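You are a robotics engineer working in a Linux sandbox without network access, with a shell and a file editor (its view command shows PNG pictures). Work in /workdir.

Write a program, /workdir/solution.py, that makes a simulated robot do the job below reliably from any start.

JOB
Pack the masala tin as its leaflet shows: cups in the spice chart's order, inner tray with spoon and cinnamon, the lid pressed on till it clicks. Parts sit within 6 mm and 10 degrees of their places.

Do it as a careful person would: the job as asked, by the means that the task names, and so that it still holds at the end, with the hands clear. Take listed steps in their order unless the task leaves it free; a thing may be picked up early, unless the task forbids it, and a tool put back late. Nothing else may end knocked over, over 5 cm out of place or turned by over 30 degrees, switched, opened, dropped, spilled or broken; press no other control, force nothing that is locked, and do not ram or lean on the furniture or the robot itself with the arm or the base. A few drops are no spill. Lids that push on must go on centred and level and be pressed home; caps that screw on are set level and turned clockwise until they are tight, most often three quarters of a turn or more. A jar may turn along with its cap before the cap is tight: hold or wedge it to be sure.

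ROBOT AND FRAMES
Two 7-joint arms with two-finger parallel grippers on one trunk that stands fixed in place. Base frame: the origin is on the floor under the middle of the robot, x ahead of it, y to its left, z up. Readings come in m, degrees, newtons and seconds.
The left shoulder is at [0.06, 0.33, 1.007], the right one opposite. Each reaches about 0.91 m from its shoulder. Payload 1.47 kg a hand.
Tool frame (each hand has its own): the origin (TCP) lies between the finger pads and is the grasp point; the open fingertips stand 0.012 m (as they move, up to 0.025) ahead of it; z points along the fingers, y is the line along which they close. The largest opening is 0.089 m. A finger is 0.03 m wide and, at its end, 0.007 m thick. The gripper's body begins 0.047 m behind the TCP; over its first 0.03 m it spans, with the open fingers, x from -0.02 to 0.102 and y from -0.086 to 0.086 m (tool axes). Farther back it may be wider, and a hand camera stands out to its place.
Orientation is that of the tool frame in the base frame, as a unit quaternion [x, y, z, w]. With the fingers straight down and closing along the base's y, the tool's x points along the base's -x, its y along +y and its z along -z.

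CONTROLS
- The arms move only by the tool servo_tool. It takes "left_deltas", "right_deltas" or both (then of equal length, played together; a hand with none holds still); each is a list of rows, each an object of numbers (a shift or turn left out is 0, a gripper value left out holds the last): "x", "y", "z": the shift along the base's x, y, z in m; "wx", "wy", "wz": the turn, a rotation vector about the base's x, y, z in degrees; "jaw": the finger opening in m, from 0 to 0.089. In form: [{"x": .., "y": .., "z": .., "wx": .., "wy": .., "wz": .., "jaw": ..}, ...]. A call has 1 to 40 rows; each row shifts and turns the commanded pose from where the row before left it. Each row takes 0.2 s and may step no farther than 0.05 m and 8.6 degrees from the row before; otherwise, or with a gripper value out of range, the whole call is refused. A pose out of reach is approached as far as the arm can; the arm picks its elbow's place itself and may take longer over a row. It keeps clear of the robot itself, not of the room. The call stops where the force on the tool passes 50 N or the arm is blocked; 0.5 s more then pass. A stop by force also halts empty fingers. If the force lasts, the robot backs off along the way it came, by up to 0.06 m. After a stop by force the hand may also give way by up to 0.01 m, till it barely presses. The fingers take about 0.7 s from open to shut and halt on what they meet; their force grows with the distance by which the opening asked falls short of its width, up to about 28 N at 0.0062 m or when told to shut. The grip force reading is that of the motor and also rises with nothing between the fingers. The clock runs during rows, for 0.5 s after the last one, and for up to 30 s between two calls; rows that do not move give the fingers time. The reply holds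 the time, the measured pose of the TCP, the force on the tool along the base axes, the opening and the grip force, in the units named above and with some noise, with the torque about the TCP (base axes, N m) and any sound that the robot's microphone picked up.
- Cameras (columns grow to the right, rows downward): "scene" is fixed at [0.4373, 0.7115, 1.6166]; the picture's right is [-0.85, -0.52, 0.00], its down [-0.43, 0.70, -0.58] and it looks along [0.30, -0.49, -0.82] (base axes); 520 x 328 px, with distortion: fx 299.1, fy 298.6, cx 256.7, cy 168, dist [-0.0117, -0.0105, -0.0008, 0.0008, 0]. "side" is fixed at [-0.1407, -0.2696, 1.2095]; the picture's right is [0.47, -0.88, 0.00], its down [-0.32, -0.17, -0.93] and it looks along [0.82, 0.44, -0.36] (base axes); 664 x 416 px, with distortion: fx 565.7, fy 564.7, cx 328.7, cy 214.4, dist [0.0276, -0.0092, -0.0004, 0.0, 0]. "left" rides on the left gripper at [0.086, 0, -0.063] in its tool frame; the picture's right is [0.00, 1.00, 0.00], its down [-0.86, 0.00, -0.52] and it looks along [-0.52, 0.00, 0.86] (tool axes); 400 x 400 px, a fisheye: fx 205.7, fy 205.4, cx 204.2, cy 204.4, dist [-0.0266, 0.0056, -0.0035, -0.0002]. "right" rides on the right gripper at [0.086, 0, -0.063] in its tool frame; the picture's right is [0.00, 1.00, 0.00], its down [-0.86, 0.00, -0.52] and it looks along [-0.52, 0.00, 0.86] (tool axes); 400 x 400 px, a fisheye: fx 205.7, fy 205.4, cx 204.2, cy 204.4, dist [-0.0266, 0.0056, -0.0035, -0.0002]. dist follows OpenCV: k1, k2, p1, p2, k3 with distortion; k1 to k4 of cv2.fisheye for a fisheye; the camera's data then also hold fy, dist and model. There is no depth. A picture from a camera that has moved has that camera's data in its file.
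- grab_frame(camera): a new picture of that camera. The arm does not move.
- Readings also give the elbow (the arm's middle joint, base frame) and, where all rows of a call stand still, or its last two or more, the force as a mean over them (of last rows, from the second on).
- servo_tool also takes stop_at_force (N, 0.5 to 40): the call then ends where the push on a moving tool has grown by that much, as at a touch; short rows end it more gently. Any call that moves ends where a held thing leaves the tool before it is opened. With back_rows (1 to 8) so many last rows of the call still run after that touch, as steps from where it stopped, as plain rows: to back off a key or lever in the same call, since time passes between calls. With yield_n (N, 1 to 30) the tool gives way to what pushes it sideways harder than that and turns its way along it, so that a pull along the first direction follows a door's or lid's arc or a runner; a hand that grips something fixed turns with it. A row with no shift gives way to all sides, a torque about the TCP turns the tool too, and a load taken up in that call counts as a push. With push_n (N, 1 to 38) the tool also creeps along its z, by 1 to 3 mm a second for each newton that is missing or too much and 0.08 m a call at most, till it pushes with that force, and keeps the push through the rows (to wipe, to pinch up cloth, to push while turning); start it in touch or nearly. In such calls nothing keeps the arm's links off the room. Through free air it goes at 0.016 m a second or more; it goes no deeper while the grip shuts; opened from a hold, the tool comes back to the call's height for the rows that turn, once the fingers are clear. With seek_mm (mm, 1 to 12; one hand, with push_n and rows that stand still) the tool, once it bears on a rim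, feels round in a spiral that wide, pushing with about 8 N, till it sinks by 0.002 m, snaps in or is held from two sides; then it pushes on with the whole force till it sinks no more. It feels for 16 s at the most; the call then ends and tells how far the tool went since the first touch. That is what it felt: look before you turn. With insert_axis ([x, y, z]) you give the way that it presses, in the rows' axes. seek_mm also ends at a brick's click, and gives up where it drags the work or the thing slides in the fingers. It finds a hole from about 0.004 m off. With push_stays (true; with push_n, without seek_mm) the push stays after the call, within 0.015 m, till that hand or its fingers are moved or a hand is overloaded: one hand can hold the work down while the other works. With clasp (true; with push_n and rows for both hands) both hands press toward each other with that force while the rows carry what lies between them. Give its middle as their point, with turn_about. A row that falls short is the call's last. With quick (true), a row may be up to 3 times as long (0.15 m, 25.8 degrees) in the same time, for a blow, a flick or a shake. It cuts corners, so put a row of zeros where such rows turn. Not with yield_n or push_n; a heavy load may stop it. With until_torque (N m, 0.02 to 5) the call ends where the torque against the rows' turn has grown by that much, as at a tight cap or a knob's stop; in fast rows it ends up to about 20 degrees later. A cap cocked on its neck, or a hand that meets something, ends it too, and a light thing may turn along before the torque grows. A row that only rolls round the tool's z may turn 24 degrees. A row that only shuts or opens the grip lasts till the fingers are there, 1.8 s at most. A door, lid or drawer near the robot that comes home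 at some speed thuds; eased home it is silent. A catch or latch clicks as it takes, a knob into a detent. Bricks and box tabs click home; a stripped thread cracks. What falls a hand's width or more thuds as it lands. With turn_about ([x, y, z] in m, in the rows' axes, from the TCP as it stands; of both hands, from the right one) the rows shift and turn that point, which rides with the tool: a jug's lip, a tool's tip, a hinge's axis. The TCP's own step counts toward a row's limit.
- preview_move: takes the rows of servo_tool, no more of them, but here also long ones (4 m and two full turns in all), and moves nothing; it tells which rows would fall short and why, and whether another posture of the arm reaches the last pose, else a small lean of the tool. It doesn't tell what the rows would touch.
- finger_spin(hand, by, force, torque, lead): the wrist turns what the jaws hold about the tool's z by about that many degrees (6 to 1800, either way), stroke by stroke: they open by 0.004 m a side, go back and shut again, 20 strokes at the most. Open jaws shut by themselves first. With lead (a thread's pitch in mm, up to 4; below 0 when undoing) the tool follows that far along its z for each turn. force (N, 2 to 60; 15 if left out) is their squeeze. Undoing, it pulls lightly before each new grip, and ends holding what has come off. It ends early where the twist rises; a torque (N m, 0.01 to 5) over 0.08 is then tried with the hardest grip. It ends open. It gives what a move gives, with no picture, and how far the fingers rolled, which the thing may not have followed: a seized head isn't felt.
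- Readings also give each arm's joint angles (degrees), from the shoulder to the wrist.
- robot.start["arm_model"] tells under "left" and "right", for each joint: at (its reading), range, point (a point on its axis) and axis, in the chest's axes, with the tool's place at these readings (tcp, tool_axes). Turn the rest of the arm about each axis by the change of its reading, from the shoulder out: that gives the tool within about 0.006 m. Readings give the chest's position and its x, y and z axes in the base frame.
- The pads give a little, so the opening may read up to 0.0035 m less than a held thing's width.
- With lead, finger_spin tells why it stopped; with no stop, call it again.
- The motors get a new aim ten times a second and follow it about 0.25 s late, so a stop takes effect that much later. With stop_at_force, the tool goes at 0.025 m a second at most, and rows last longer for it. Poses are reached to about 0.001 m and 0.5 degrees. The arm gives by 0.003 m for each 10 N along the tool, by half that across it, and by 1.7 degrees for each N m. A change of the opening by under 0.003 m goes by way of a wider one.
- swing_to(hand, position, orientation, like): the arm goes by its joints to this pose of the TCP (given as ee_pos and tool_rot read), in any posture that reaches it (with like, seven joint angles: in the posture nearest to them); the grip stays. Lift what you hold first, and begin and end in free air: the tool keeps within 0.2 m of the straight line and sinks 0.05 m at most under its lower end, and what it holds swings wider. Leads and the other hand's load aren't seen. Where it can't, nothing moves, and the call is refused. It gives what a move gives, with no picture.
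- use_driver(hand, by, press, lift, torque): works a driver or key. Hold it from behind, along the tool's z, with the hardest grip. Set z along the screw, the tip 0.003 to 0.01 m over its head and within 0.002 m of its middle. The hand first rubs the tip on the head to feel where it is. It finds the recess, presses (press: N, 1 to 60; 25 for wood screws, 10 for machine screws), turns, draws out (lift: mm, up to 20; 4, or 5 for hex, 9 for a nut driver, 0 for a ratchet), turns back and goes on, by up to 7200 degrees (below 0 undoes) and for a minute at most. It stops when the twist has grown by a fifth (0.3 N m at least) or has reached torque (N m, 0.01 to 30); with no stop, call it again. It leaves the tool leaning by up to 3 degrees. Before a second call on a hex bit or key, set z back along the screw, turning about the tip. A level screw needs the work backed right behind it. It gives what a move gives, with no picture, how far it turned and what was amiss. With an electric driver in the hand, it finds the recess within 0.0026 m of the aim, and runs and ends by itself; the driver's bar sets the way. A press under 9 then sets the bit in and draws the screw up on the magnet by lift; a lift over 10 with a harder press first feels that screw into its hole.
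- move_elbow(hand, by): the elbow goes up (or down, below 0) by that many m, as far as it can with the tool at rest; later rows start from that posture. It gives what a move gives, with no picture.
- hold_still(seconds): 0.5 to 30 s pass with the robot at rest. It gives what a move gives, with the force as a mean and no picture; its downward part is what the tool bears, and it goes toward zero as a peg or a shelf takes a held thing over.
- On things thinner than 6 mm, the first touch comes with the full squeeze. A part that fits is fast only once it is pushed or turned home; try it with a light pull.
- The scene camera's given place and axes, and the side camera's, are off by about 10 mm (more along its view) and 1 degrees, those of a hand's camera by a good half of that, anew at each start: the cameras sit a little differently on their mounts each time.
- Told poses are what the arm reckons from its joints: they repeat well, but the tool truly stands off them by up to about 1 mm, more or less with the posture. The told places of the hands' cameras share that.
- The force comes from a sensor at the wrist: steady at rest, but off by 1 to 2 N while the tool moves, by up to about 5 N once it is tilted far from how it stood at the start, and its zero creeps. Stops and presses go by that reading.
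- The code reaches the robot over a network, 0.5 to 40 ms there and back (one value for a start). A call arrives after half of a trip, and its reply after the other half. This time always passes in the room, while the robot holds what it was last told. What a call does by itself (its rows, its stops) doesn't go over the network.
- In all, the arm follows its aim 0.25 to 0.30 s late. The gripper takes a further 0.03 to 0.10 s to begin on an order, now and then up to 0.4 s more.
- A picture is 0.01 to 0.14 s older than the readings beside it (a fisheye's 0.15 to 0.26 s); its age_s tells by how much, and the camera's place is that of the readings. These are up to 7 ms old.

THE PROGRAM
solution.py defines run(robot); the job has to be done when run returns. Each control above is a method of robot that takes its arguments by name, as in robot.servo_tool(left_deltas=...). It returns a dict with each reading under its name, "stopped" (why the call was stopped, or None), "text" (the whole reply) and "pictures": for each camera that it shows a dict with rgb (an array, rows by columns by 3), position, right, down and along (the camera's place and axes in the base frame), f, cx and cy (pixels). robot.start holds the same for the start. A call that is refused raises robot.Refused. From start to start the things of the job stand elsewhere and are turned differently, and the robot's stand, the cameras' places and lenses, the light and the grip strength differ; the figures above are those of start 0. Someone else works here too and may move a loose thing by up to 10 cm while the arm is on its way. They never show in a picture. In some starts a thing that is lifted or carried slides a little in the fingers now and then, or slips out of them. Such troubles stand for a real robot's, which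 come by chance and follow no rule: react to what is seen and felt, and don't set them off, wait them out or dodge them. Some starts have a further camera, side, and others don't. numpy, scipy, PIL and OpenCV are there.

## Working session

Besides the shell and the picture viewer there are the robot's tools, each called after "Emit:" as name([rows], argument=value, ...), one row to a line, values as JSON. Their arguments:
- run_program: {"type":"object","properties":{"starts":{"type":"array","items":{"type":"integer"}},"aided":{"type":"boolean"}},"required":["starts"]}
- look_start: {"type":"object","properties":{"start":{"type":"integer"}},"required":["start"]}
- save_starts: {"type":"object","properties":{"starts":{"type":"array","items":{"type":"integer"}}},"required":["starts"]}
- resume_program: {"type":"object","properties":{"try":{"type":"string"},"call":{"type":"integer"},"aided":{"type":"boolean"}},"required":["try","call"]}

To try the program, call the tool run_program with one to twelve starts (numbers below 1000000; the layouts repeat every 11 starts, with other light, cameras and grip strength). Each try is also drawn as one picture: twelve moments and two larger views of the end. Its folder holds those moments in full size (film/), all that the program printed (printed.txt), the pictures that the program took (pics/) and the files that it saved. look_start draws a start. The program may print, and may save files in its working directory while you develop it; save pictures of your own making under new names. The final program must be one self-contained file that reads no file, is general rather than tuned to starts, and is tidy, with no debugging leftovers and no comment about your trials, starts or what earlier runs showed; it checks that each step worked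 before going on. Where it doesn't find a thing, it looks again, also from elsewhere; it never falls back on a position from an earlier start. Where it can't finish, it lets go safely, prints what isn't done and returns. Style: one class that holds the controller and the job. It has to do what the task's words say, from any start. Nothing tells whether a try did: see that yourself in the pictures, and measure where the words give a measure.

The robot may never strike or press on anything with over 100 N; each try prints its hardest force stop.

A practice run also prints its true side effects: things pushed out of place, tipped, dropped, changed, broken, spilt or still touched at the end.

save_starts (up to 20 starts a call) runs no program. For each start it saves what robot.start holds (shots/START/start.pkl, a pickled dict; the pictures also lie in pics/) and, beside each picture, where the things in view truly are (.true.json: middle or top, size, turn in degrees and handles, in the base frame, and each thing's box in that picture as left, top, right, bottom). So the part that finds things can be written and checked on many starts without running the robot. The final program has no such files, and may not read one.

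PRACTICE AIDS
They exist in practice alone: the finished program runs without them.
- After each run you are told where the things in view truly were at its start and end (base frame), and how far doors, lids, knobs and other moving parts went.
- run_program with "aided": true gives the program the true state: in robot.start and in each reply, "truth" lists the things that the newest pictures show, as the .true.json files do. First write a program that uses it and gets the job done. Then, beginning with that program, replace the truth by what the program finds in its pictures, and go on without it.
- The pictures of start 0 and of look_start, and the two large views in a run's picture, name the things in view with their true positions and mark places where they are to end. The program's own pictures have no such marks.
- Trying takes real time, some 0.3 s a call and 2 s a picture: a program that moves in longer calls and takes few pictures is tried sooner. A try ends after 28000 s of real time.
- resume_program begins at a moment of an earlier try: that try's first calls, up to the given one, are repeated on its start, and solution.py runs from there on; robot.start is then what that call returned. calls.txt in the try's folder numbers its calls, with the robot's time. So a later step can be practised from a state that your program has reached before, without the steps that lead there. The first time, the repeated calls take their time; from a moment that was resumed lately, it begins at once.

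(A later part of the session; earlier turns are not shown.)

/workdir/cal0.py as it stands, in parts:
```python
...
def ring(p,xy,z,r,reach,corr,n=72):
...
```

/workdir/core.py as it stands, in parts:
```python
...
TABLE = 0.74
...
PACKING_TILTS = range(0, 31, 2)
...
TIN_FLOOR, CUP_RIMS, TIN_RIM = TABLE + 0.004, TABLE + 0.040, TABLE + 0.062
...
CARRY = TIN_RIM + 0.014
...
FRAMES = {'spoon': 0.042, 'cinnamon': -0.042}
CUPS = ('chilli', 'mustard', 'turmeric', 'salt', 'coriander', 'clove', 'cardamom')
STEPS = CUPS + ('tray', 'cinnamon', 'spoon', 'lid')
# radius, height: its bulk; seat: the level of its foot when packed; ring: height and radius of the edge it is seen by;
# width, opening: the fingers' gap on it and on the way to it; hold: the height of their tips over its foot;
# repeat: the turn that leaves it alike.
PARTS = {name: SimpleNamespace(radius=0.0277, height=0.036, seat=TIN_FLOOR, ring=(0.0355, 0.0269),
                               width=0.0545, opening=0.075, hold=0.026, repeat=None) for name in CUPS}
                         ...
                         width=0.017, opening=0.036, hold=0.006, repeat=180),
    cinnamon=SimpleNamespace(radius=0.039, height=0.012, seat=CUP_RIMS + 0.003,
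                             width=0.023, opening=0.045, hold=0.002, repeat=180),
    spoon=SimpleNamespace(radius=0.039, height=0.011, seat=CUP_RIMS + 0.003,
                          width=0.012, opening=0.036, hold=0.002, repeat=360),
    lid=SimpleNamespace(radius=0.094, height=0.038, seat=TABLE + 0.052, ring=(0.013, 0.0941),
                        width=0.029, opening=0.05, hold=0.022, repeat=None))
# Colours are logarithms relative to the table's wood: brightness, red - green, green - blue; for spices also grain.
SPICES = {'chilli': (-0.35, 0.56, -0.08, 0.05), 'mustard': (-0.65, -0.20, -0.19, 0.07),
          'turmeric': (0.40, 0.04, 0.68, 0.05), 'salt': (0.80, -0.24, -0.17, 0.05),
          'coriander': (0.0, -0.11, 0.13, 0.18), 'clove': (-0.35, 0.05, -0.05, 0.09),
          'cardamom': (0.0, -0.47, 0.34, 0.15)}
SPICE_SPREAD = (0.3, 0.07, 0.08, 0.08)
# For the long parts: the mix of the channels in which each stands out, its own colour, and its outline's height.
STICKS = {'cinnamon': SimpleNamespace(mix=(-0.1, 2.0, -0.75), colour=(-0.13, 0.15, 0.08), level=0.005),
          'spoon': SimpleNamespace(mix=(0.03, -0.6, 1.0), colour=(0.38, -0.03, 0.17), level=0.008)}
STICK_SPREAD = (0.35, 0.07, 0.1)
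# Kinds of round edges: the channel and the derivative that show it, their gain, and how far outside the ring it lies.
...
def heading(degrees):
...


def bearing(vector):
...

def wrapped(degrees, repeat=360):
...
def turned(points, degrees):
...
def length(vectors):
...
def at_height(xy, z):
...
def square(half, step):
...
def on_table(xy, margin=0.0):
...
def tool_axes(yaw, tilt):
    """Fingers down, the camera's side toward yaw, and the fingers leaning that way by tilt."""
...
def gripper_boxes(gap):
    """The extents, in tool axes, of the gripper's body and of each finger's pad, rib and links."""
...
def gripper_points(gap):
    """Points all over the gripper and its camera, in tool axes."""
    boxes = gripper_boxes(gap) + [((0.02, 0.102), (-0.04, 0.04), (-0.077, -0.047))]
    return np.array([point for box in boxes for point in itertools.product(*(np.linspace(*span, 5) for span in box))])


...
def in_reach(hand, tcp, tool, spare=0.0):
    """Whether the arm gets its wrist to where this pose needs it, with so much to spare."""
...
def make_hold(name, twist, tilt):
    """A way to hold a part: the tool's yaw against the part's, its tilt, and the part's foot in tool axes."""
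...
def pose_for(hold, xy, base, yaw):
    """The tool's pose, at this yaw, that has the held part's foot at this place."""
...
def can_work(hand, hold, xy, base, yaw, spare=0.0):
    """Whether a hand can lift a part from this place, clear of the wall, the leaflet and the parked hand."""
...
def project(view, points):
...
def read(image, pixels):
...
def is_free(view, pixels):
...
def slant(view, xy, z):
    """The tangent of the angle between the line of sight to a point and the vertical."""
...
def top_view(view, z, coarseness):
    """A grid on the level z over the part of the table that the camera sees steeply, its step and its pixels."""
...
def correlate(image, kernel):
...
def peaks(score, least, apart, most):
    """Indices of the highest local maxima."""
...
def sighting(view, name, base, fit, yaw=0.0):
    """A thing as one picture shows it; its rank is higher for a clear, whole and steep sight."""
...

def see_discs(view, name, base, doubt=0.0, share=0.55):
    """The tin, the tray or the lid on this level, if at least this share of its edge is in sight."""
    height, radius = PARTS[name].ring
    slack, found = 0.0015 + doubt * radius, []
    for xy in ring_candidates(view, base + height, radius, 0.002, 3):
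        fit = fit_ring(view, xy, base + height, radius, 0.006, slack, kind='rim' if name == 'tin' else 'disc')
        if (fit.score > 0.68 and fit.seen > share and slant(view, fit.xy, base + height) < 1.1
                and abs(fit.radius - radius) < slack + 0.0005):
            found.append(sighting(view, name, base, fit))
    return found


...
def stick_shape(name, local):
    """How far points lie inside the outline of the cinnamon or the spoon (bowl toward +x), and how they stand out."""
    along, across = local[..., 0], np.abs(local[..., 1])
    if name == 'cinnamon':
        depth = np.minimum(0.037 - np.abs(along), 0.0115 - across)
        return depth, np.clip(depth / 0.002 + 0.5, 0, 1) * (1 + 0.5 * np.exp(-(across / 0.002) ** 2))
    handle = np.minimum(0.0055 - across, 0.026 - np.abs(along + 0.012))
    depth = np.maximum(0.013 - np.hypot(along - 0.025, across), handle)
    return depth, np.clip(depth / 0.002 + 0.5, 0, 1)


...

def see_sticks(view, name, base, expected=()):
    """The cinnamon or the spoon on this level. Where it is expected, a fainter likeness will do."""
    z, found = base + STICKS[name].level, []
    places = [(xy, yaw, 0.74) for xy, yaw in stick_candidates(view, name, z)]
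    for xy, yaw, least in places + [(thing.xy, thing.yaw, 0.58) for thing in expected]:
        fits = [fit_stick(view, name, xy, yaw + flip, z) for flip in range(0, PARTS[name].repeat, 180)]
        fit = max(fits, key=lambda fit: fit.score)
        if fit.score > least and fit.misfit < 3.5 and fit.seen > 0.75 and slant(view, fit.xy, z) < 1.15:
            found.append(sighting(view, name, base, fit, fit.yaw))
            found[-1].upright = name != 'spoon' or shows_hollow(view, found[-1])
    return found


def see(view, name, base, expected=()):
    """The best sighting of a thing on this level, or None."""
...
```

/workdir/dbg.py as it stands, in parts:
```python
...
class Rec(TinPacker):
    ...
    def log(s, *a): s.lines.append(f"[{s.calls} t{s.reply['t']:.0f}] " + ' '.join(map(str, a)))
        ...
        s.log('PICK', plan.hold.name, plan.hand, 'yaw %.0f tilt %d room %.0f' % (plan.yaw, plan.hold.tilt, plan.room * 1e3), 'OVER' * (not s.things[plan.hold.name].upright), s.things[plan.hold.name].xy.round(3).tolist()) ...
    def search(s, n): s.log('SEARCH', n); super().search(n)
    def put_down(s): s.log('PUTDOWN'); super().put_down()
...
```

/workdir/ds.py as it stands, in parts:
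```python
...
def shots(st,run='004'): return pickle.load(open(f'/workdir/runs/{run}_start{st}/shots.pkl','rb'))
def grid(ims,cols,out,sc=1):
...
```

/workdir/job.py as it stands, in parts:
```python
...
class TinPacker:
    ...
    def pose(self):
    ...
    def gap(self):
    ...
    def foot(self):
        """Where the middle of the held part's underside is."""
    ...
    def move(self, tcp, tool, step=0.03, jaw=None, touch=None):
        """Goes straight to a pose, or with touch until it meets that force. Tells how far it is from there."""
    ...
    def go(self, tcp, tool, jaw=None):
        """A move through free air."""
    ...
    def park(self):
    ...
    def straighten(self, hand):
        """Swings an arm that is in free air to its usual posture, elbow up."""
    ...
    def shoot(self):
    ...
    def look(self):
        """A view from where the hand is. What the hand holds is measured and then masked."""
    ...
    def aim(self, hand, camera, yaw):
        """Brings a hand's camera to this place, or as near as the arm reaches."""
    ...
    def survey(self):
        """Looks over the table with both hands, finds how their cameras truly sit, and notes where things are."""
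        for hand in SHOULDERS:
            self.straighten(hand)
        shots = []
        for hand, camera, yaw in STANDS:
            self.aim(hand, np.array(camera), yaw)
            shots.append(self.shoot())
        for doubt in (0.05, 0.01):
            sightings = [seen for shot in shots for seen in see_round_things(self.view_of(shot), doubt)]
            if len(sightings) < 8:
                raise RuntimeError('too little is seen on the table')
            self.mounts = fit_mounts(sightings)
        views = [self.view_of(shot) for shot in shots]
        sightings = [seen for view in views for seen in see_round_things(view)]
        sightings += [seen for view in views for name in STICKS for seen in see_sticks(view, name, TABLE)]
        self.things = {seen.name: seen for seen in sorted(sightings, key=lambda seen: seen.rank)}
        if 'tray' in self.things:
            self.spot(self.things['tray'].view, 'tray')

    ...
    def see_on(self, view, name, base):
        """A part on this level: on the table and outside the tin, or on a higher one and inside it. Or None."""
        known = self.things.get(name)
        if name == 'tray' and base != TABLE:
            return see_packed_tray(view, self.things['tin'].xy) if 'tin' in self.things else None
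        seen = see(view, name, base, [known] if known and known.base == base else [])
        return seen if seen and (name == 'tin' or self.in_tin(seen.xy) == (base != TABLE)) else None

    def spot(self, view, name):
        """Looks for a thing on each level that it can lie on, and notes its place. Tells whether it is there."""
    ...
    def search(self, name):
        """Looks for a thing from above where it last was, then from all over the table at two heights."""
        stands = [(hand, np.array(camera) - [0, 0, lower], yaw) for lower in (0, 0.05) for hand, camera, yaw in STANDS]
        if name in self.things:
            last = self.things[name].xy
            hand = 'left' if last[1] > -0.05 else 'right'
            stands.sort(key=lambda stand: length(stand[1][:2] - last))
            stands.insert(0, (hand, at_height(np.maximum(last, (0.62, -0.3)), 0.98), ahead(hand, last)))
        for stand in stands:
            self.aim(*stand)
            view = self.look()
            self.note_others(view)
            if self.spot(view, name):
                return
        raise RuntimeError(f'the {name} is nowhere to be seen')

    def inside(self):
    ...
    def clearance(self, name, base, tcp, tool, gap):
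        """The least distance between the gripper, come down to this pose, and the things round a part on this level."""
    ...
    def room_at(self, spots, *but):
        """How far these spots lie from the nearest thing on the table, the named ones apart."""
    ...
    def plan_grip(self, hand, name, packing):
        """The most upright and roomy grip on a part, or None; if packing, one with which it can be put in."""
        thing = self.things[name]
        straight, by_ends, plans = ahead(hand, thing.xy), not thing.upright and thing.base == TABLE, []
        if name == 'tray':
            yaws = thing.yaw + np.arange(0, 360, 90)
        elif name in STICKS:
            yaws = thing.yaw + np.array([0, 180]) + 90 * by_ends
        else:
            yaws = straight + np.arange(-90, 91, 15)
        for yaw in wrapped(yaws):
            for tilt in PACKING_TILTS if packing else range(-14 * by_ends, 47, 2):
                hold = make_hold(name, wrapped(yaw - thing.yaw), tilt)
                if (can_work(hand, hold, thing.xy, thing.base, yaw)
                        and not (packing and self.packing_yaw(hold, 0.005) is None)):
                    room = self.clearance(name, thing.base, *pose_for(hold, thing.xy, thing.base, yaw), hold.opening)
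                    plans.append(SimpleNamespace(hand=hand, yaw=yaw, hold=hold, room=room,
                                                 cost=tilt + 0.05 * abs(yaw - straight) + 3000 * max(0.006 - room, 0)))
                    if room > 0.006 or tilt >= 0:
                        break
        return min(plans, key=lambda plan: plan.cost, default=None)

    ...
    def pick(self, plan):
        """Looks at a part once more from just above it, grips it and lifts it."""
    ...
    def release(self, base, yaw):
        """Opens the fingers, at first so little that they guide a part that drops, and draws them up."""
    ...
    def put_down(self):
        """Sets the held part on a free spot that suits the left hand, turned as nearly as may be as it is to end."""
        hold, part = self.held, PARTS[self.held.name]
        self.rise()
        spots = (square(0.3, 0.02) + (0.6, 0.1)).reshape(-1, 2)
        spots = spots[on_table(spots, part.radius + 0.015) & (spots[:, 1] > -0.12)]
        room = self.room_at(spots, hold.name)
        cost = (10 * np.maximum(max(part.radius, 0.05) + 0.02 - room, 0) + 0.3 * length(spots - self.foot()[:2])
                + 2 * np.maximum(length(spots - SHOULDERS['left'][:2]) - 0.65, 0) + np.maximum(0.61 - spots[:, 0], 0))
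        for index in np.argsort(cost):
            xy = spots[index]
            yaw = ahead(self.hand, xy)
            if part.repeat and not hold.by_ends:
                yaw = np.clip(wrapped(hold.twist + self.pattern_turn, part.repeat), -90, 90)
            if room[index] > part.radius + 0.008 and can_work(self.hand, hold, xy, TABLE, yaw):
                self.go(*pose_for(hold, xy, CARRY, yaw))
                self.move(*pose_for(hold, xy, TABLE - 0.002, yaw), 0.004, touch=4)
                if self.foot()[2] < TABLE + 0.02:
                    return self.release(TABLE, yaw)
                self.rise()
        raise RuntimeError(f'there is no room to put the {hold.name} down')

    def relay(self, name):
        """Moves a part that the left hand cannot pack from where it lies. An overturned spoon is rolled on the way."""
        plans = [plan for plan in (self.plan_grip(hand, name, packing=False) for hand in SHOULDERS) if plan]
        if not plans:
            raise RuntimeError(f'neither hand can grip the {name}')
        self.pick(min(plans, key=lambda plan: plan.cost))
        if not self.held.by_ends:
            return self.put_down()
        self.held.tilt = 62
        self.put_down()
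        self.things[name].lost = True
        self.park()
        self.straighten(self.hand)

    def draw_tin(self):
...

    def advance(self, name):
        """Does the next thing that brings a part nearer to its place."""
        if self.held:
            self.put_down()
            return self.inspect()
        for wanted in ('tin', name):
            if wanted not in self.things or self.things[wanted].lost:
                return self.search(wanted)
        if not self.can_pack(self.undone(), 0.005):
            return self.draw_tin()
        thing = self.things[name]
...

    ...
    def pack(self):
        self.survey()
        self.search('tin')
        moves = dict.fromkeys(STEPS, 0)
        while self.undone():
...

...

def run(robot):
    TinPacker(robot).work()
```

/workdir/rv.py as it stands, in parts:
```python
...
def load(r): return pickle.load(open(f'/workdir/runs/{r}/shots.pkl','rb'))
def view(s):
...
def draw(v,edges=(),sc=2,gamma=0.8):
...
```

View /workdir/v/a.png

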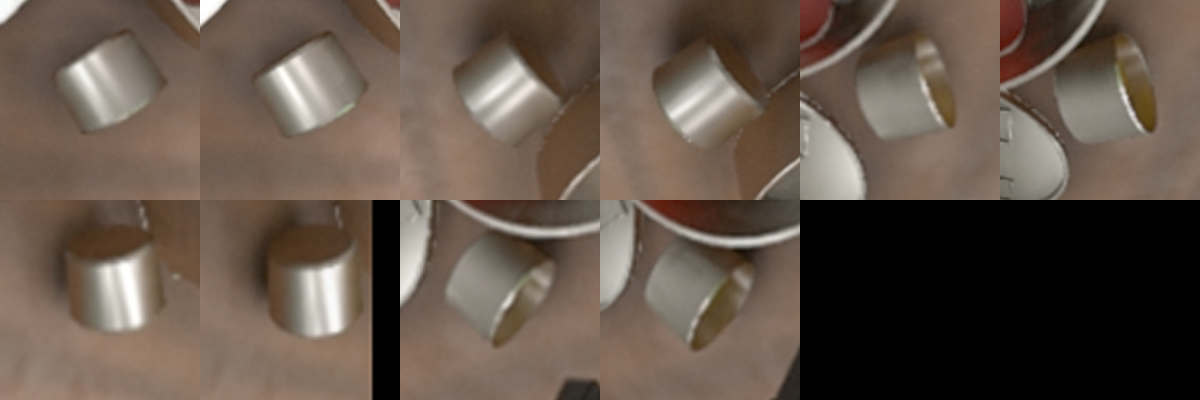

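```bash
cd /workdir && cp core.py core_v4.py && cp job.py job_v4.py && python3 - <<'E'
c=open('core.py').read(); j=open('job.py').read()
def rep(s,a,b):
    assert s.count(a)==1,(a,s.count(a)); return s.replace(a,b)
c=rep(c,"""STEPS = CUPS + ('tray', 'cinnamon', 'spoon', 'lid')
""","""STEPS = CUPS + ('tray', 'cinnamon', 'spoon', 'lid')
TOPPLED = 'toppled cup'
""")
c=rep(c,"""                        width=0.029, opening=0.05, hold=0.022, repeat=None))
""","""                        width=0.029, opening=0.05, hold=0.022, repeat=None))
PARTS[TOPPLED] = SimpleNamespace(radius=0.033, height=0.055, seat=TABLE,
                                 width=0.0545, opening=0.075, hold=0.013, repeat=180)
""")
c=rep(c,"""# For the long parts: the mix of the channels in which each stands out, its own colour, and its outline's height.
""","""# For things known by their outline: the mix of channels in which each stands out, its colour, and the outline's height.
""")
c=rep(c,"""colour=(0.38, -0.03, 0.17), level=0.008)}
""","""colour=(0.38, -0.03, 0.17), level=0.008),
          TOPPLED: SimpleNamespace(mix=(0.1, -1.2, -0.6), colour=(0.6, -0.2, -0.1), level=0.048)}
""")
c=rep(c,"""    \"\"\"How far points lie inside the outline of the cinnamon or the spoon (bowl toward +x), and how they stand out.\"\"\"
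""","""    \"\"\"How far points lie inside a thing's outline (the spoon's bowl toward +x), and how much they stand out.\"\"\"
""")
c=rep(c,"""    handle = np.minimum(0.0055 - across, 0.026 - np.abs(along + 0.012))
    depth = np.maximum(0.013 - np.hypot(along - 0.025, across), handle)
""","""    if name == 'spoon':
        handle = np.minimum(0.0055 - across, 0.026 - np.abs(along + 0.012))
        depth = np.maximum(0.013 - np.hypot(along - 0.025, across), handle)
    else:
        depth = np.minimum(0.018 - np.abs(along), 0.024 - across)
""")
c=rep(c,"""    \"\"\"The cinnamon or the spoon on this level. Where it is expected, a fainter likeness will do.\"\"\"
""","""    \"\"\"The cinnamon, the spoon or a toppled cup on this level. Where it is expected, a fainter likeness will do.\"\"\"
""")
c=rep(c,"""def see_sticks(""","""def shows_mouth(view, middle, yaw):
    \"\"\"Whether the end of a toppled cup that faces this way shows wall and spice, and not the plain base.\"\"\"
    offsets = square(0.022, 0.002)
    points = middle + at_height(turned(np.dstack([np.full(offsets.shape[:2], 0.018), offsets[..., 0]]), yaw), offsets[..., 1])
    return read(view.bright, project(view, points))[length(offsets) < 0.022].std() > 0.15


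def see_sticks(""")
c=rep(c,"""    \"\"\"Points all over the gripper and its camera, in tool axes.\"\"\"
    boxes = gripper_boxes(gap) + [((0.02, 0.102), (-0.04, 0.04), (-0.077, -0.047))]
""","""    \"\"\"Points all over the gripper, its camera and the wrist, in tool axes.\"\"\"
    boxes = gripper_boxes(gap) + [((0.02, 0.102), (-0.04, 0.04), (-0.077, -0.047)),
                                  ((-0.04, 0.04), (-0.04, 0.04), (-0.16, -0.09))]
""")
j=rep(j,"for view in views for name in STICKS for seen","for view in views for name in FRAMES for seen")
j=rep(j,"""        \"\"\"Looks for a thing from above where it last was, then from all over the table at two heights.\"\"\"
""","""        \"\"\"Looks for a thing from above where it last was, then from all over the table. Tells whether it is found.\"\"\"
""")
j=rep(j,"""            if self.spot(view, name):
                return
        raise RuntimeError(f'the {name} is nowhere to be seen')
""","""            if self.spot(view, name):
                return True
        return False
""")
j=rep(j,"""        seen = see(view, name, base, [known] if known and known.base == base else [])
""","""        seen = see(view, name, base, [known] if known and known.base == base else [])
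        if seen and name == TOPPLED and self.room_at(seen.xy[None], name)[0] < 0.01:
            return None
""")
j=rep(j,"""        for yaw in wrapped(yaws):
            for tilt in PACKING_TILTS if packing else range(-14 * by_ends, 47, 2):
""","""        tilts = PACKING_TILTS if packing else range(20 if name == TOPPLED else -14 * by_ends, 47, 2)
        for yaw in wrapped(yaws):
            for tilt in tilts:
""")
j=rep(j,"""            if room[index] > part.radius + 0.008 and can_work(self.hand, hold, xy, TABLE, yaw):
""","""            if (room[index] > part.radius + 0.008 and can_work(self.hand, hold, xy, TABLE, yaw)
                    and self.clearance(hold.name, TABLE, *pose_for(hold, xy, TABLE, yaw), hold.width + 0.007) > 0.003):
""")
j=rep(j,"""    def relay(self, name):
        \"\"\"Moves a part that the left hand cannot pack from where it lies. An overturned spoon is rolled on the way.\"\"\"
""","""    def roll_over(self, tilt):
        \"\"\"Sets the held thing down with the tool leaning so that it falls the right way up.\"\"\"
        hold = self.held
        hold.offset += [0, 0, PARTS[hold.name].height / 2] @ (tool_axes(0, hold.tilt) - tool_axes(0, tilt))
        hold.tilt = tilt
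        self.put_down()
        self.things[hold.name].lost = True
        self.park()
        self.straighten(self.hand)

    def relay(self, name):
        \"\"\"Moves a part that the left hand cannot pack from where it lies. One that has overturned is righted.\"\"\"
""")
j=rep(j,"""        if not self.held.by_ends:
            return self.put_down()
        self.held.tilt = 62
        self.put_down()
        self.things[name].lost = True
        self.park()
        self.straighten(self.hand)
""","""        if name == TOPPLED:
            middle = self.foot() + [0, 0, PARTS[name].height / 2]
            self.roll_over(70 if shows_mouth(self.look(), middle, bearing(self.pose()[1][:, 0])) else -30)
        elif self.held.by_ends:
            self.roll_over(62)
        else:
            self.put_down()
""")
j=rep(j,"""    def advance(self, name):
""","""    def find(self, name):
        \"\"\"Finds a thing that is lost. A cup that stands nowhere is sought lying on its side, and stood up.\"\"\"
        if TOPPLED not in self.things and self.search(name):
            return
        if name in CUPS and name in self.things:
            self.things[TOPPLED] = self.things.pop(name)
        if name not in CUPS or not self.search(TOPPLED):
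            raise RuntimeError(f'the {name} is nowhere to be seen')
        self.relay(TOPPLED)
        self.things[name] = self.things.pop(TOPPLED)

    def advance(self, name):
""")
j=rep(j,"return self.search(wanted)","return self.find(wanted)")
j=rep(j,"        self.search('tin')\n","        self.find('tin')\n")
open('core.py','w').write(c); open('job.py','w').write(j)
d=open('dbg.py').read()
d=rep(d,"s.log('SEARCH', n); super().search(n)","s.log('SEARCH', n); return super().search(n)")
open('dbg.py','w').write(d)
E
cat > xp1.py <<'E'
def lay(p, n, side):
    """Lays a cup on its side with the mouth toward side * y."""
    hand = 'left' if p.things[n].xy[1] > -0.05 else 'right'
    p.pick(p.plan_grip(hand, n, packing=False)); xy = p.things[n].xy.copy(); h = p.held
    xy[0] = max(xy[0], 0.58)
    h.offset += [0, 0, 0.018] @ tool_axes(0, h.tilt) - [0, 0, 0.03] @ tool_axes(0, 66); h.tilt = 66; yaw = -side
    p.go(*pose_for(h, xy, CARRY, yaw)); p.move(*pose_for(h, xy, TABLE - 0.003, yaw), 0.004, touch=4); p.release(TABLE, yaw); p.things[n].lost = True
    p.park(); p.straighten(p.hand)
def XP(p):
    p.survey(); p.find('tin')
    for n, side in XLIST:
        try:
            lay(p, n, side)
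            t = p.things[TOPPLED] = p.things.pop(n)
            for rnd in range(2):
                hand = 'left' if t.xy[1] > -0.05 else 'right'
                for d in ((0.0, 0.0), (0.04, -0.1), (0.08, 0.08)): p.aim(hand, at_height(t.xy + d, 0.98), 0); p.shoot(); p.shots[-1]['cup'] = n
                T = p.T[n]; print(n, side, T['centre'], T['yaw'], T['tilt'], 'spot', p.spot(p.look(), TOPPLED), p.things[TOPPLED].xy.round(3).tolist(), round(p.things[TOPPLED].yaw))
                if T['centre'][2] < 0.762: break
                t = p.things[TOPPLED]; t.xy = np.array(T['centre'][:2]); t.base = TABLE
                if rnd == 0: t.yaw = wrapped(-side + wrapped(t.yaw + side, 180) * (abs(wrapped(t.yaw + side, 180)) < 25), 180)
                plan = p.plan_grip(hand, TOPPLED, packing=False); sp = p.spot; p.spot = lambda v, n: True
                p.pick(plan); p.spot = sp; p.shots[-1]['cup'] = n
                mouth = abs(wrapped(plan.yaw - (180 - side))) < 90
                v = p.look(); p.shots[-1].update(cup=n, mouth=mouth)
                print('  yaw', round(plan.yaw), 'tilt', plan.hold.tilt, 'mouth', mouth, 'said', shows_mouth(v, p.foot() + [0, 0, 0.0275], plan.yaw), 'gap', p.gap())
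                p.roll_over(70 if mouth else -30); t = p.things[TOPPLED]
            p.things[n] = p.things.pop(TOPPLED); p.search(n)
        except (InterruptedError, RuntimeError) as e:
            print(n, '!!', e); p.__dict__.pop('spot', None)
            if p.held: p.put_down()
            if TOPPLED in p.things: p.things[n] = p.things.pop(TOPPLED)
    p.park()
E
(cat core.py job.py dbg.py xp1.py; echo "XLIST=[('turmeric',0),('salt',0),('clove',0),('mustard',0),('chilli',0),('cardamom',0)]") > solution.py; python3 -c "import ast;ast.parse(open('solution.py').read())"; sed -i 's/^def run(robot):/def run(robot):/' solution.py
```

```text
(no output)
```

```bash
cd /workdir && (cat core.py job.py dbg.py xp1.py; echo "XLIST=[('cardamom',90),('turmeric',0),('chilli',-90),('salt',0),('mustard',20),('clove',90)]") > solution.py
```

```text
(no output)
```

Emit:
run_program(starts=[9], aided=true)

```text
start 9: the program crashed; ended at 79 s after 32 calls; force stops 0; side effects: masala cardamom is still touched; picture: runs/027_start9/film.png
truly, at the start (base frame, m): masala tin middle [0.732, 0.152, 0.771], turned -80.0 degrees; salt cup middle [0.592, -0.129, 0.758], turned -96.0 degrees; turmeric cup middle [0.588, 0.424, 0.758], turned -111.0 degrees; mustard seed cup middle [0.578, 0.282, 0.758], turned -96.0 degrees; chilli powder cup middle [0.573, -0.011, 0.758], turned -74.0 degrees; cardamom cup middle [0.579, 0.548, 0.758], turned -123.0 degrees; clove cup middle [0.621, -0.241, 0.758], turned -94.0 degrees; coriander seed cup middle [0.685, 0.52, 0.758], turned -72.0 degrees; inner tray middle [0.733, 0.359, 0.749], turned -90.0 degrees; spice spoon middle [0.752, -0.228, 0.745], turned -79.0 degrees; cinnamon stick middle [0.721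, -0.296, 0.746], turned -85.0 degrees; masala tin lid middle [0.783, -0.085, 0.759], turned -96.0 degrees
truly, at the end (base frame, m): masala tin middle [0.732, 0.152, 0.771], turned -80.0 degrees; salt cup middle [0.592, -0.129, 0.758], turned -96.0 degrees; turmeric cup middle [0.588, 0.424, 0.758], turned -111.0 degrees; mustard seed cup middle [0.578, 0.282, 0.758], turned -96.0 degrees; chilli powder cup middle [0.573, -0.011, 0.758], turned -74.0 degrees; cardamom cup middle [0.59, 0.53, 0.847], turned 170.0 degrees; clove cup middle [0.621, -0.241, 0.758], turned -94.0 degrees; coriander seed cup middle [0.685, 0.52, 0.758], turned -72.0 degrees; inner tray middle [0.733, 0.359, 0.749], turned -90.0 degrees; spice spoon middle [0.752, -0.228, 0.745], turned -79.0 degrees; cinnamon stick middle [0.721, -0.296, 0.746], turned -85.0 degrees; masala tin lid middle [0.783, -0.085, 0.759], turned -96.0 degrees; masala leaflet middle [1.007, 0.388, 0.873], turned -100.0 degrees
cardamom !! the left arm fell short (stopped in row 15 (left hand): the arm was blocked; the commanded pose is now the measured one)
Traceback (most recent call last):
  File "solution.py", line 1234, in XP
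    lay(p, n, side)
    ~~~^^^^^^^^^^^^
  File "solution.py", line 1228, in lay
    p.go(*pose_for(h, xy, CARRY, yaw)); p.move(*pose_for(h, xy, TABLE - 0.003, yaw), 0.004, touch=4); p.release(TABLE, yaw); p.things[n].lost = True
    ~~~~^^^^^^^^^^^^^^^^^^^^^^^^^^^^^^
  File "solution.py", line 633, in go
    raise InterruptedError(f'the {self.hand} arm fell short ({self.reply["stopped"]})')
InterruptedError: the left arm fell short (stopped in row 15 (left hand): the arm was blocked; the commanded pose is now the measured one)

During handling of the above exception, another exception occurred:

Traceback (most recent call last):
  File "solution.py", line 1219, in run
    try: XP(p) if 'XP' in globals() else p.work()
         ~~^^^
  File "solution.py", line 1252, in XP
    if p.held: p.put_down()
               ~~~~~~~~~~^^
  File "solution.py", line 1207, in put_down
    def put_down(s): s.log('PUTDOWN'); super().put_down()
                                       ~~~~~~~~~~~~~~~~^^
  File "solution.py", line 960, in put_down
    self.go(*pose_for(hold, xy, CARRY, yaw))
    ~~~~~~~^^^^^^^^^^^^^^^^^^^^^^^^^^^^^^^^^
  File "solution.py", line 633, in go
    raise InterruptedError(f'the {self.hand} arm fell short ({self.reply["stopped"]})')
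InterruptedError: the left arm fell short (stopped in row 1 (left hand): the arm was blocked; the commanded pose is now the measured one)
```

```bash
cd /workdir && python3 - <<'E'
s=open('xp1.py').read()
a=s.index('def lay'); b=s.index('def XP')
s=s[:a]+'''def lay(p, n, side):
    hand = 'left' if p.things[n].xy[1] > -0.05 else 'right'
    t0, t1 = (42, -28) if side else (0, 66)
    h = make_hold(n, 0, t0); h.offset += [0, 0, 0.006] @ tool_axes(0, t0) * (t0 > 0)
    p.pick(SimpleNamespace(hand=hand, yaw=0, hold=h, room=0)); xy = p.things[n].xy.copy(); xy[0] = 0.585
    h.offset += [0, 0, 0.018] @ tool_axes(0, h.tilt) - [0, 0, 0.03] @ tool_axes(0, t1); h.tilt = t1
    p.go(*pose_for(h, xy, CARRY, 0)); p.move(*pose_for(h, xy, TABLE - 0.003, 0), 0.004, touch=4); p.release(TABLE, 0); p.things[n].lost = True
    p.park(); p.straighten(p.hand)
'''+s[b:]
s=s.replace("t.yaw = wrapped(-side + wrapped(t.yaw + side, 180) * (abs(wrapped(t.yaw + side, 180)) < 25), 180)","t.yaw = wrapped(t.yaw, 180) * (abs(wrapped(t.yaw, 180)) < 15)")
open('xp1.py','w').write(s)
E
(cat core.py job.py dbg.py xp1.py; echo "XLIST=[('cardamom',0),('turmeric',180),('mustard',180),('salt',0),('clove',180),('chilli',0)]") > solution.py
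```

```text
(no output)
```

Emit:
run_program(starts=[9], aided=true)

```text
start 9: the program crashed; ended at 108 s after 51 calls; force stops 0; side effects: masala cardamom is still touched; picture: runs/028_start9/film.png
truly, at the start (base frame, m): masala tin middle [0.732, 0.152, 0.771], turned -80.0 degrees; salt cup middle [0.592, -0.129, 0.758], turned -96.0 degrees; turmeric cup middle [0.588, 0.424, 0.758], turned -111.0 degrees; mustard seed cup middle [0.578, 0.282, 0.758], turned -96.0 degrees; chilli powder cup middle [0.573, -0.011, 0.758], turned -74.0 degrees; cardamom cup middle [0.579, 0.548, 0.758], turned -123.0 degrees; clove cup middle [0.621, -0.241, 0.758], turned -94.0 degrees; coriander seed cup middle [0.685, 0.52, 0.758], turned -72.0 degrees; inner tray middle [0.733, 0.359, 0.749], turned -90.0 degrees; spice spoon middle [0.752, -0.228, 0.745], turned -79.0 degrees; cinnamon stick middle [0.721, -0.296, 0.746], turned -85.0 degrees; masala tin lid middle [0.783, -0.085, 0.759], turned -96.0 degrees
truly, at the end (base frame, m): masala tin middle [0.732, 0.152, 0.771], turned -80.0 degrees; salt cup middle [0.592, -0.129, 0.758], turned -96.0 degrees; turmeric cup middle [0.588, 0.424, 0.758], turned -111.0 degrees; mustard seed cup middle [0.578, 0.282, 0.758], turned -96.0 degrees; chilli powder cup middle [0.573, -0.011, 0.758], turned -74.0 degrees; cardamom cup middle [0.577, 0.54, 0.842], turned -97.0 degrees; clove cup middle [0.621, -0.241, 0.758], turned -94.0 degrees; coriander seed cup middle [0.685, 0.52, 0.758], turned -72.0 degrees; inner tray middle [0.733, 0.359, 0.749], turned -90.0 degrees; spice spoon middle [0.752, -0.228, 0.745], turned -79.0 degrees; cinnamon stick middle [0.721, -0.296, 0.746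], turned -85.0 degrees; masala tin lid middle [0.783, -0.085, 0.759], turned -96.0 degrees
cardamom 0 [0.577, 0.54, 0.767] -95.0 86 spot True [0.576, 0.543] -1
  yaw -1 tilt 20 mouth False said True gap 0.0541
cardamom !! there is no room to put the toppled cup down
Traceback (most recent call last):
  File "solution.py", line 1248, in XP
    p.roll_over(70 if mouth else -30); t = p.things[TOPPLED]
    ~~~~~~~~~~~^^^^^^^^^^^^^^^^^^^^^^
  File "solution.py", line 972, in roll_over
    self.put_down()
    ~~~~~~~~~~~~~^^
  File "solution.py", line 1207, in put_down
    def put_down(s): s.log('PUTDOWN'); super().put_down()
                                       ~~~~~~~~~~~~~~~~^^
  File "solution.py", line 965, in put_down
    raise RuntimeError(f'there is no room to put the {hold.name} down')
RuntimeError: there is no room to put the toppled cup down

During handling of the above exception, another exception occurred:

Traceback (most recent call last):
  File "solution.py", line 1219, in run
    try: XP(p) if 'XP' in globals() else p.work()
         ~~^^^
  File "solution.py", line 1252, in XP
    if p.held: p.put_down()
               ~~~~~~~~~~^^
  File "solution.py", line 1207, in put_down
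    def put_down(s): s.log('PUTDOWN'); super().put_down()
                                       ~~~~~~~~~~~~~~~~^^
  File "solution.py", line 965, in put_down
    raise RuntimeError(f'there is no room to put the {hold.name} down')
RuntimeError: there is no room to put the toppled cup down
```

```bash
cd /workdir && tail -8 runs/028_start9/log.txt | cut -c1-200; cat core.py job.py > full.py; python3 - <<'E'
from full import *
h=make_hold(TOPPLED,0,20); print(h.offset)
h.offset += [0,0,0.0275]@(tool_axes(0,20)-tool_axes(0,-30)); h.tilt=-30; print(h.offset)
for xy in ((0.56,0.62),(0.56,0.36),(0.58,0.36),(0.6,0.36)):
    tcp,tool=pose_for(h,np.array(xy),TABLE,0); print(xy,tcp.round(3),[in_reach('left',tcp+[0,0,l],tool) for l in (0,CARRY-TABLE)],can_work('left',h,np.array(xy),TABLE,0),(tcp+gripper_points(0.06)@tool.T)[:,2].min())
E
```

```text
[21 t34] SEARCH tin
[24 t61] PICK cardamom left yaw 0 tilt 0 room 0  [0.578, 0.546]
[32 t77]   stop row 22 (left hand): F was asked; the commanded pose now lies /22  [0.5586, 0.5463, 0.7808] [0.5, 0.4, 0.4] gap 0.0557 foot 0.7389
[38 t93]   ~moved cardamom [0.579, 0.548, 0.758] -> [0.577, 0.54, 0.767] yaw -123.0 -95.0 tilt 86
[43 t97] PICK toppled cup left yaw -1 tilt 20 room 27  [0.577, 0.54]
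[50 t108] PUTDOWN
[50 t108] PUTDOWN
[50 t108] END cpu 25
[-6.20092854e-03 -2.08641987e-18  3.85207959e-02]
[ 1.69546254e-02 -1.83832499e-18  3.64949475e-02]
(0.56, 0.62) [0.564 0.62  0.78 ] [np.True_, np.True_] True 0.7548873151769664
(0.56, 0.36) [0.564 0.36  0.78 ] [np.True_, np.True_] True 0.7548873151769664
(0.58, 0.36) [0.584 0.36  0.78 ] [np.True_, np.True_] True 0.7548873151769664
(0.6, 0.36) [0.604 0.36  0.78 ] [np.True_, np.True_] True 0.7548873151769664
```

```bash
cd /workdir && python3 - <<'E'
j=open('job.py').read()
def rep(s,a,b):
    assert s.count(a)==1,(a,s.count(a)); return s.replace(a,b)
j=rep(j,"spots = (square(0.3, 0.02) + (0.6, 0.1)).reshape(-1, 2)","spots = (square(0.4, 0.02) + (0.6, 0.3)).reshape(-1, 2)")
j=rep(j,"spots = spots[on_table(spots, part.radius + 0.015) & (spots[:, 1] > -0.12)]","spots = spots[on_table(spots, part.radius + 0.015)]")
j=rep(j,"range(20 if name == TOPPLED","range(24 if name == TOPPLED")
j=rep(j,"else -30)","else -22)")
open('job.py','w').write(j)
s=open('xp1.py').read().replace("else -30)","else -22)").replace("(42, -28)","(44, -22)"); open('xp1.py','w').write(s)
E
cat > e16.py <<'E'
from rv import *
from core import *
import sys
ims=[]
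for r in sys.argv[1:]:
  for k,s in enumerate(load(r)):
    if 'mouth' in s:
        v=view(s); mid=s['held'][1]+[0,0,0.0275]; yaw=bearing(s['shot'][3][:,0])
        o=square(0.022,0.002); pts=mid+at_height(turned(np.dstack([np.full(o.shape[:2],0.018),o[...,0]]),yaw),o[...,1]); px=project(v,pts); m=length(o)<0.022
        b=read(v.bright,px)[m]; c=read(v.colour,px)[m]
        print(r,k,s['cup'],s['mouth'],'std %.2f'%b.std(),np.median(c,0).round(2),c.std(0).round(2),(np.array(s['T'][s['cup']]['centre'])-mid).round(3))
        a=np.arange(0,360,10); ring=project(v,(mid+at_height(turned(np.c_[np.full(36,0.018),0.027*heading(a)[:,0]],yaw),0.027*heading(a)[:,1]))[None])[0]
        ims.append(draw(v,[(ring[::2]*1,(255,0,0))],sc=1,gamma=0.7)[90:290,100:300])
grid(ims,6,'a.png',sc=1.3)
E
(cat core.py job.py dbg.py xp1.py; echo "XLIST=[('cardamom',0),('turmeric',180),('mustard',180),('salt',0),('clove',180),('chilli',0)]") > solution.py
```

```text
(no output)
```

Emit:
run_program(starts=[9], aided=true)

```text
start 9: the program ran to its end; ended at 493 s after 280 calls; force stops 0; side effects: none; picture: runs/029_start9/film.png
truly, at the start (base frame, m): masala tin middle [0.732, 0.152, 0.771], turned -80.0 degrees; salt cup middle [0.592, -0.129, 0.758], turned -96.0 degrees; turmeric cup middle [0.588, 0.424, 0.758], turned -111.0 degrees; mustard seed cup middle [0.578, 0.282, 0.758], turned -96.0 degrees; chilli powder cup middle [0.573, -0.011, 0.758], turned -74.0 degrees; cardamom cup middle [0.579, 0.548, 0.758], turned -123.0 degrees; clove cup middle [0.621, -0.241, 0.758], turned -94.0 degrees; coriander seed cup middle [0.685, 0.52, 0.758], turned -72.0 degrees; inner tray middle [0.733, 0.359, 0.749], turned -90.0 degrees; spice spoon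 middle [0.752, -0.228, 0.745], turned -79.0 degrees; cinnamon stick middle [0.721, -0.296, 0.746], turned -85.0 degrees; masala tin lid middle [0.783, -0.085, 0.759], turned -96.0 degrees
truly, at the end (base frame, m): masala tin middle [0.732, 0.152, 0.771], turned -80.0 degrees; salt cup middle [0.64, -0.1, 0.758], turned -105.0 degrees; turmeric cup middle [0.58, 0.46, 0.758], turned -119.0 degrees; mustard seed cup middle [0.585, 0.26, 0.758], turned -106.0 degrees; chilli powder cup middle [0.574, -0.02, 0.758], turned -59.0 degrees; cardamom cup middle [0.617, 0.579, 0.758], turned -139.0 degrees; clove cup middle [0.571, 0.1, 0.758], turned -97.0 degrees; coriander seed cup middle [0.685, 0.52, 0.758], turned -72.0 degrees; inner tray middle [0.733, 0.359, 0.749], turned -90.0 degrees; spice spoon middle [0.752, -0.228, 0.745], turned -79.0 degrees; cinnamon stick middle [0.721, -0.296, 0.746], turned -85.0 degrees; masala tin lid middle [0.783, -0.085, 0.759], turned -96.0 degrees
cardamom 0 [0.577, 0.541, 0.767] -97.0 86 spot True [0.576, 0.543] -2
  yaw -2 tilt 24 mouth False said True gap 0.0541
cardamom 0 [0.617, 0.579, 0.758] -139.0 0 spot False [0.6, 0.58] 0
turmeric 180 [0.596, 0.425, 0.766] -90.0 86 spot True [0.593, 0.427] -1
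  yaw -1 tilt 24 mouth True said False gap 0.0541
turmeric 180 [0.58, 0.46, 0.758] -119.0 0 spot False [0.601, 0.46] 0
mustard 180 [0.594, 0.282, 0.767] -91.0 86 spot True [0.591, 0.283] -7
  yaw -7 tilt 24 mouth True said True gap 0.0541
mustard 180 [0.585, 0.26, 0.758] -106.0 0 spot True [0.595, 0.261] 19
salt 0 [0.573, -0.132, 0.766] -88.0 86 spot True [0.568, -0.127] -84
  yaw 0 tilt 24 mouth False said True gap 0.0547
salt 0 [0.64, -0.1, 0.758] -105.0 0 spot True [0.644, -0.099] -21
clove 180 [0.598, -0.24, 0.767] -89.0 86 spot False [0.585, -0.242] 0
  yaw 0 tilt 24 mouth True said True gap 0.0541
clove 180 [0.571, 0.1, 0.758] -97.0 0 spot False [0.581, 0.1] 0
chilli 0 [0.574, -0.008, 0.767] -88.0 86 spot True [0.573, -0.003] -6
  yaw -6 tilt 24 mouth False said True gap 0.0545
chilli 0 [0.574, -0.02, 0.758] -59.0 0 spot False [0.559, -0.02] 0
```

```bash
cd /workdir && python3 e16.py 029_start9
```

```text
029_start9 16 cardamom False std 0.28 [-0.38  0.08  0.15] [0.29 0.12 0.13] [ 0.001 -0.    -0.001]
029_start9 28 turmeric True std 0.13 [-0.18 -0.04  0.34] [0.12 0.03 0.16] [ 0.001 -0.    -0.   ]
029_start9 40 mustard True std 0.22 [-0.77 -0.17 -0.07] [0.24 0.06 0.09] [-0.    -0.001 -0.001]
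029_start9 52 salt False std 0.22 [-0.28  0.07  0.13] [0.22 0.09 0.1 ] [ 0.     0.001 -0.002]
029_start9 64 clove True std 0.23 [-0.8  -0.06  0.01] [0.24 0.07 0.1 ] [ 0.     0.    -0.001]
029_start9 76 chilli False std 0.24 [-0.41  0.11  0.18] [0.23 0.07 0.11] [-0.002  0.001 -0.001]
```

View /workdir/v/a.png

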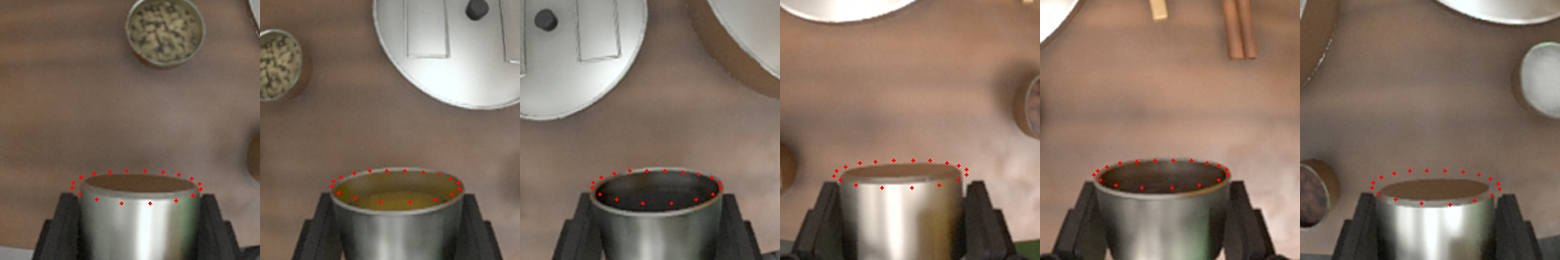

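```bash
cd /workdir && cat > e17.py <<'E'
from rv import *
from core import *
import sys
def lying(runs):
  for r in runs:
    for k,s in enumerate(load(r)):
        if s['held']: continue
        for n in CUPS:
            t=s['T'].get(n)
            if t and 80<t['tilt']<100 and s.get('cup')==n:
                v=view(s); c=np.array(t['centre'])
                if slant(v,c[:2],c[2])<1.15 and is_free(v,project(v,c[None,None]))[0,0]: yield r,k,n,v,c,t,s
if __name__=='__main__':
    A=[];B=[]
    for r,k,n,v,c,t,s in list(lying(sys.argv[1:]))[::2]:
        px=project(v,at_height(c[:2]+square(0.05,0.0008)[::-1,::-1],TABLE+0.048))
        A.append(255*(read(v.rgb,px)/255.)**0.7); B.append(np.clip(read(v.colour@np.float32([0.1,-1.2,-0.6]),px)*400+80,0,255))
    grid(A+B,len(A),'a.png')
E
python3 e17.py 029_start9
```

```text
(no output)
```

View /workdir/v/a.png

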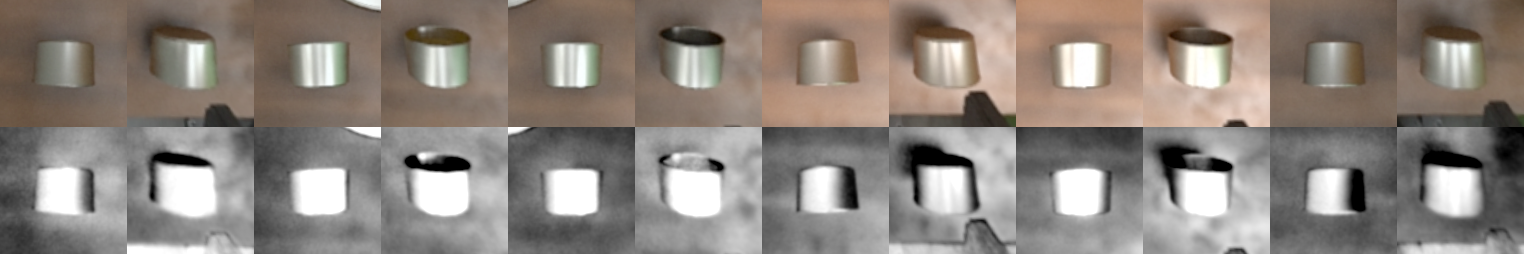

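```bash
cd /workdir && python3 - <<'E'
c=open('core_v4.py').read(); j=open('job.py').read()
def rep(s,a,b):
    assert s.count(a)==1,(a,s.count(a)); return s.replace(a,b)
c=rep(c,"""STEPS = CUPS + ('tray', 'cinnamon', 'spoon', 'lid')
""","""STEPS = CUPS + ('tray', 'cinnamon', 'spoon', 'lid')
TOPPLED = 'toppled cup'
""")
c=rep(c,"""                        width=0.029, opening=0.05, hold=0.022, repeat=None))
""","""                        width=0.029, opening=0.05, hold=0.022, repeat=None))
PARTS[TOPPLED] = SimpleNamespace(radius=0.033, height=0.055, seat=TABLE, ring=None,
                                 width=0.0545, opening=0.08, hold=0.013, repeat=180)
""")
c=rep(c,"height=0.012, seat=CUP_RIMS + 0.003,","height=0.012, seat=CUP_RIMS + 0.003, ring=None,")
c=rep(c,"height=0.011, seat=CUP_RIMS + 0.003,","height=0.011, seat=CUP_RIMS + 0.003, ring=None,")
c=rep(c,"""SPICE_SPREAD = (0.3, 0.07, 0.08, 0.08)
""","""SPICE_SPREAD = (0.3, 0.07, 0.08, 0.08)
MIRRORED_WOOD = (-0.4, 0.1, 0.17)
""")
c=rep(c,"""def see_discs(""","""def see_toppled(view):
    \"\"\"Cups that lie on their side on the table: grey patches whose highlights run in streaks along their axis.\"\"\"
    grid, step, pixels = top_view(view, TABLE + 0.048, 1.0)
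    apart = length(square(0.034, step))
    core, inner, around = (mask / mask.sum() for mask in (apart < 0.014, apart < 0.021, np.abs(apart - 0.031) < 0.003))
    contrast = correlate(read(view.grey, pixels), inner - around) * (correlate(is_free(view, pixels), inner) > 0.99)
    along_x, along_y = np.gradient(cv2.GaussianBlur(read(view.bright, pixels), (0, 0), 0.001 / step))
    cos, sin, slope = (correlate(term, core) for term in
                       (along_y ** 2 - along_x ** 2, -2 * along_x * along_y, along_x ** 2 + along_y ** 2))
    found = []
    for index in peaks(contrast * on_table(grid), 0.2, 0.03 / step, 6):
        fit = SimpleNamespace(xy=grid[index], score=np.hypot(cos[index], sin[index]) / (slope[index] + 1e-9), seen=1.0, c=contrast[index])
        if fit.score > 0.0 and slant(view, fit.xy, TABLE) < 0.8:
            found.append(sighting(view, TOPPLED, TABLE, fit, bearing((cos[index], sin[index])) / 2))
    return found


def shows_base(view, middle, yaw):
    \"\"\"Whether the end of a toppled cup that faces this way is its base, which mirrors the wood, and not its mouth.\"\"\"
    across, up = np.moveaxis(square(0.008, 0.001), -1, 0)
    points = at_height(middle[:2] + 0.018 * heading(yaw) + across[..., None] * heading(yaw + 90), middle[2] + up)
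    colour = np.median(read(view.colour, project(view, points)), axis=(0, 1))
    return length((colour - MIRRORED_WOOD) / (0.4, 0.06, 0.08)) < 1.8


def see_discs(""")
c=rep(c,"""    \"\"\"Points all over the gripper and its camera, in tool axes.\"\"\"
    boxes = gripper_boxes(gap) + [((0.02, 0.102), (-0.04, 0.04), (-0.077, -0.047))]
""","""    \"\"\"Points all over the gripper, its camera and the wrist, in tool axes.\"\"\"
    boxes = gripper_boxes(gap) + [((0.02, 0.102), (-0.04, 0.04), (-0.077, -0.047)),
                                  ((-0.04, 0.04), (-0.04, 0.04), (-0.16, -0.09))]
""")
open('core.py','w').write(c)
E
cat > e18.py <<'E'
from e17 import *
P=[];N=[]
for r,k,n,v,c,t,s in lying(sys.argv[1:]):
    f=[x for x in see_toppled(v) if length(x.xy-c[:2])<0.02]
    P.append((f[0].fit.c,f[0].fit.score,*((f[0].xy-c[:2])*1e3),wrapped(f[0].yaw-t['yaw']-90,180),slant(v,c[:2],TABLE)) if f else (0,0,0,0,0,slant(v,c[:2],TABLE)))
P=np.array(P); np.set_printoptions(precision=2,suppress=True); ok=P[:,0]>0
print(len(P),'missed',P[~ok][:,5],'\nmin',P[ok].min(0),'\nmax',P[ok].max(0),'\nmed',np.median(P[ok],0))
for r in ['022_start44','022_start46','022_start47','022_start50','022_start51','022_start54','024_start62']:
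    for k,s in enumerate(load(r)):
        if s['held'] or k%2: continue
        v=view(s)
        for x in see_toppled(v):
            d={n:length(x.xy-t['centre'][:2])-PARTS[n].radius for n,t in s['T'].items()}; n=min(d,key=d.get)
            N.append((x.fit.score,x.fit.c,n,d[n],r,k))
print(len(N)); N.sort(reverse=True)
for x in N[:6]: print('%.2f %.2f %s %.3f %s %d'%x)
print('free'); 
for x in [x for x in N if x[3]>0.01][:5]: print('%.2f %.2f %s %.3f %s %d'%x)
E
python3 e18.py 029_start9
```

```text
24 missed [] 
min [ 0.44  0.11 -5.97 -6.32 -7.26  0.03] 
max [ 0.98  0.99  0.09 11.58 13.29  0.51] 
med [ 0.74  0.9  -1.97  1.46  1.63  0.31]
532
0.99 0.27 tin 0.079 022_start54 36
0.99 0.32 tin 0.054 022_start54 40
0.99 0.37 lid 0.078 022_start54 6
0.99 0.31 tin 0.053 022_start54 36
0.99 0.52 tin -0.027 024_start62 36
0.98 0.30 chilli 0.015 022_start50 4
free
0.99 0.27 tin 0.079 022_start54 36
0.99 0.32 tin 0.054 022_start54 40
0.99 0.37 lid 0.078 022_start54 6
0.99 0.31 tin 0.053 022_start54 36
0.98 0.30 chilli 0.015 022_start50 4
```

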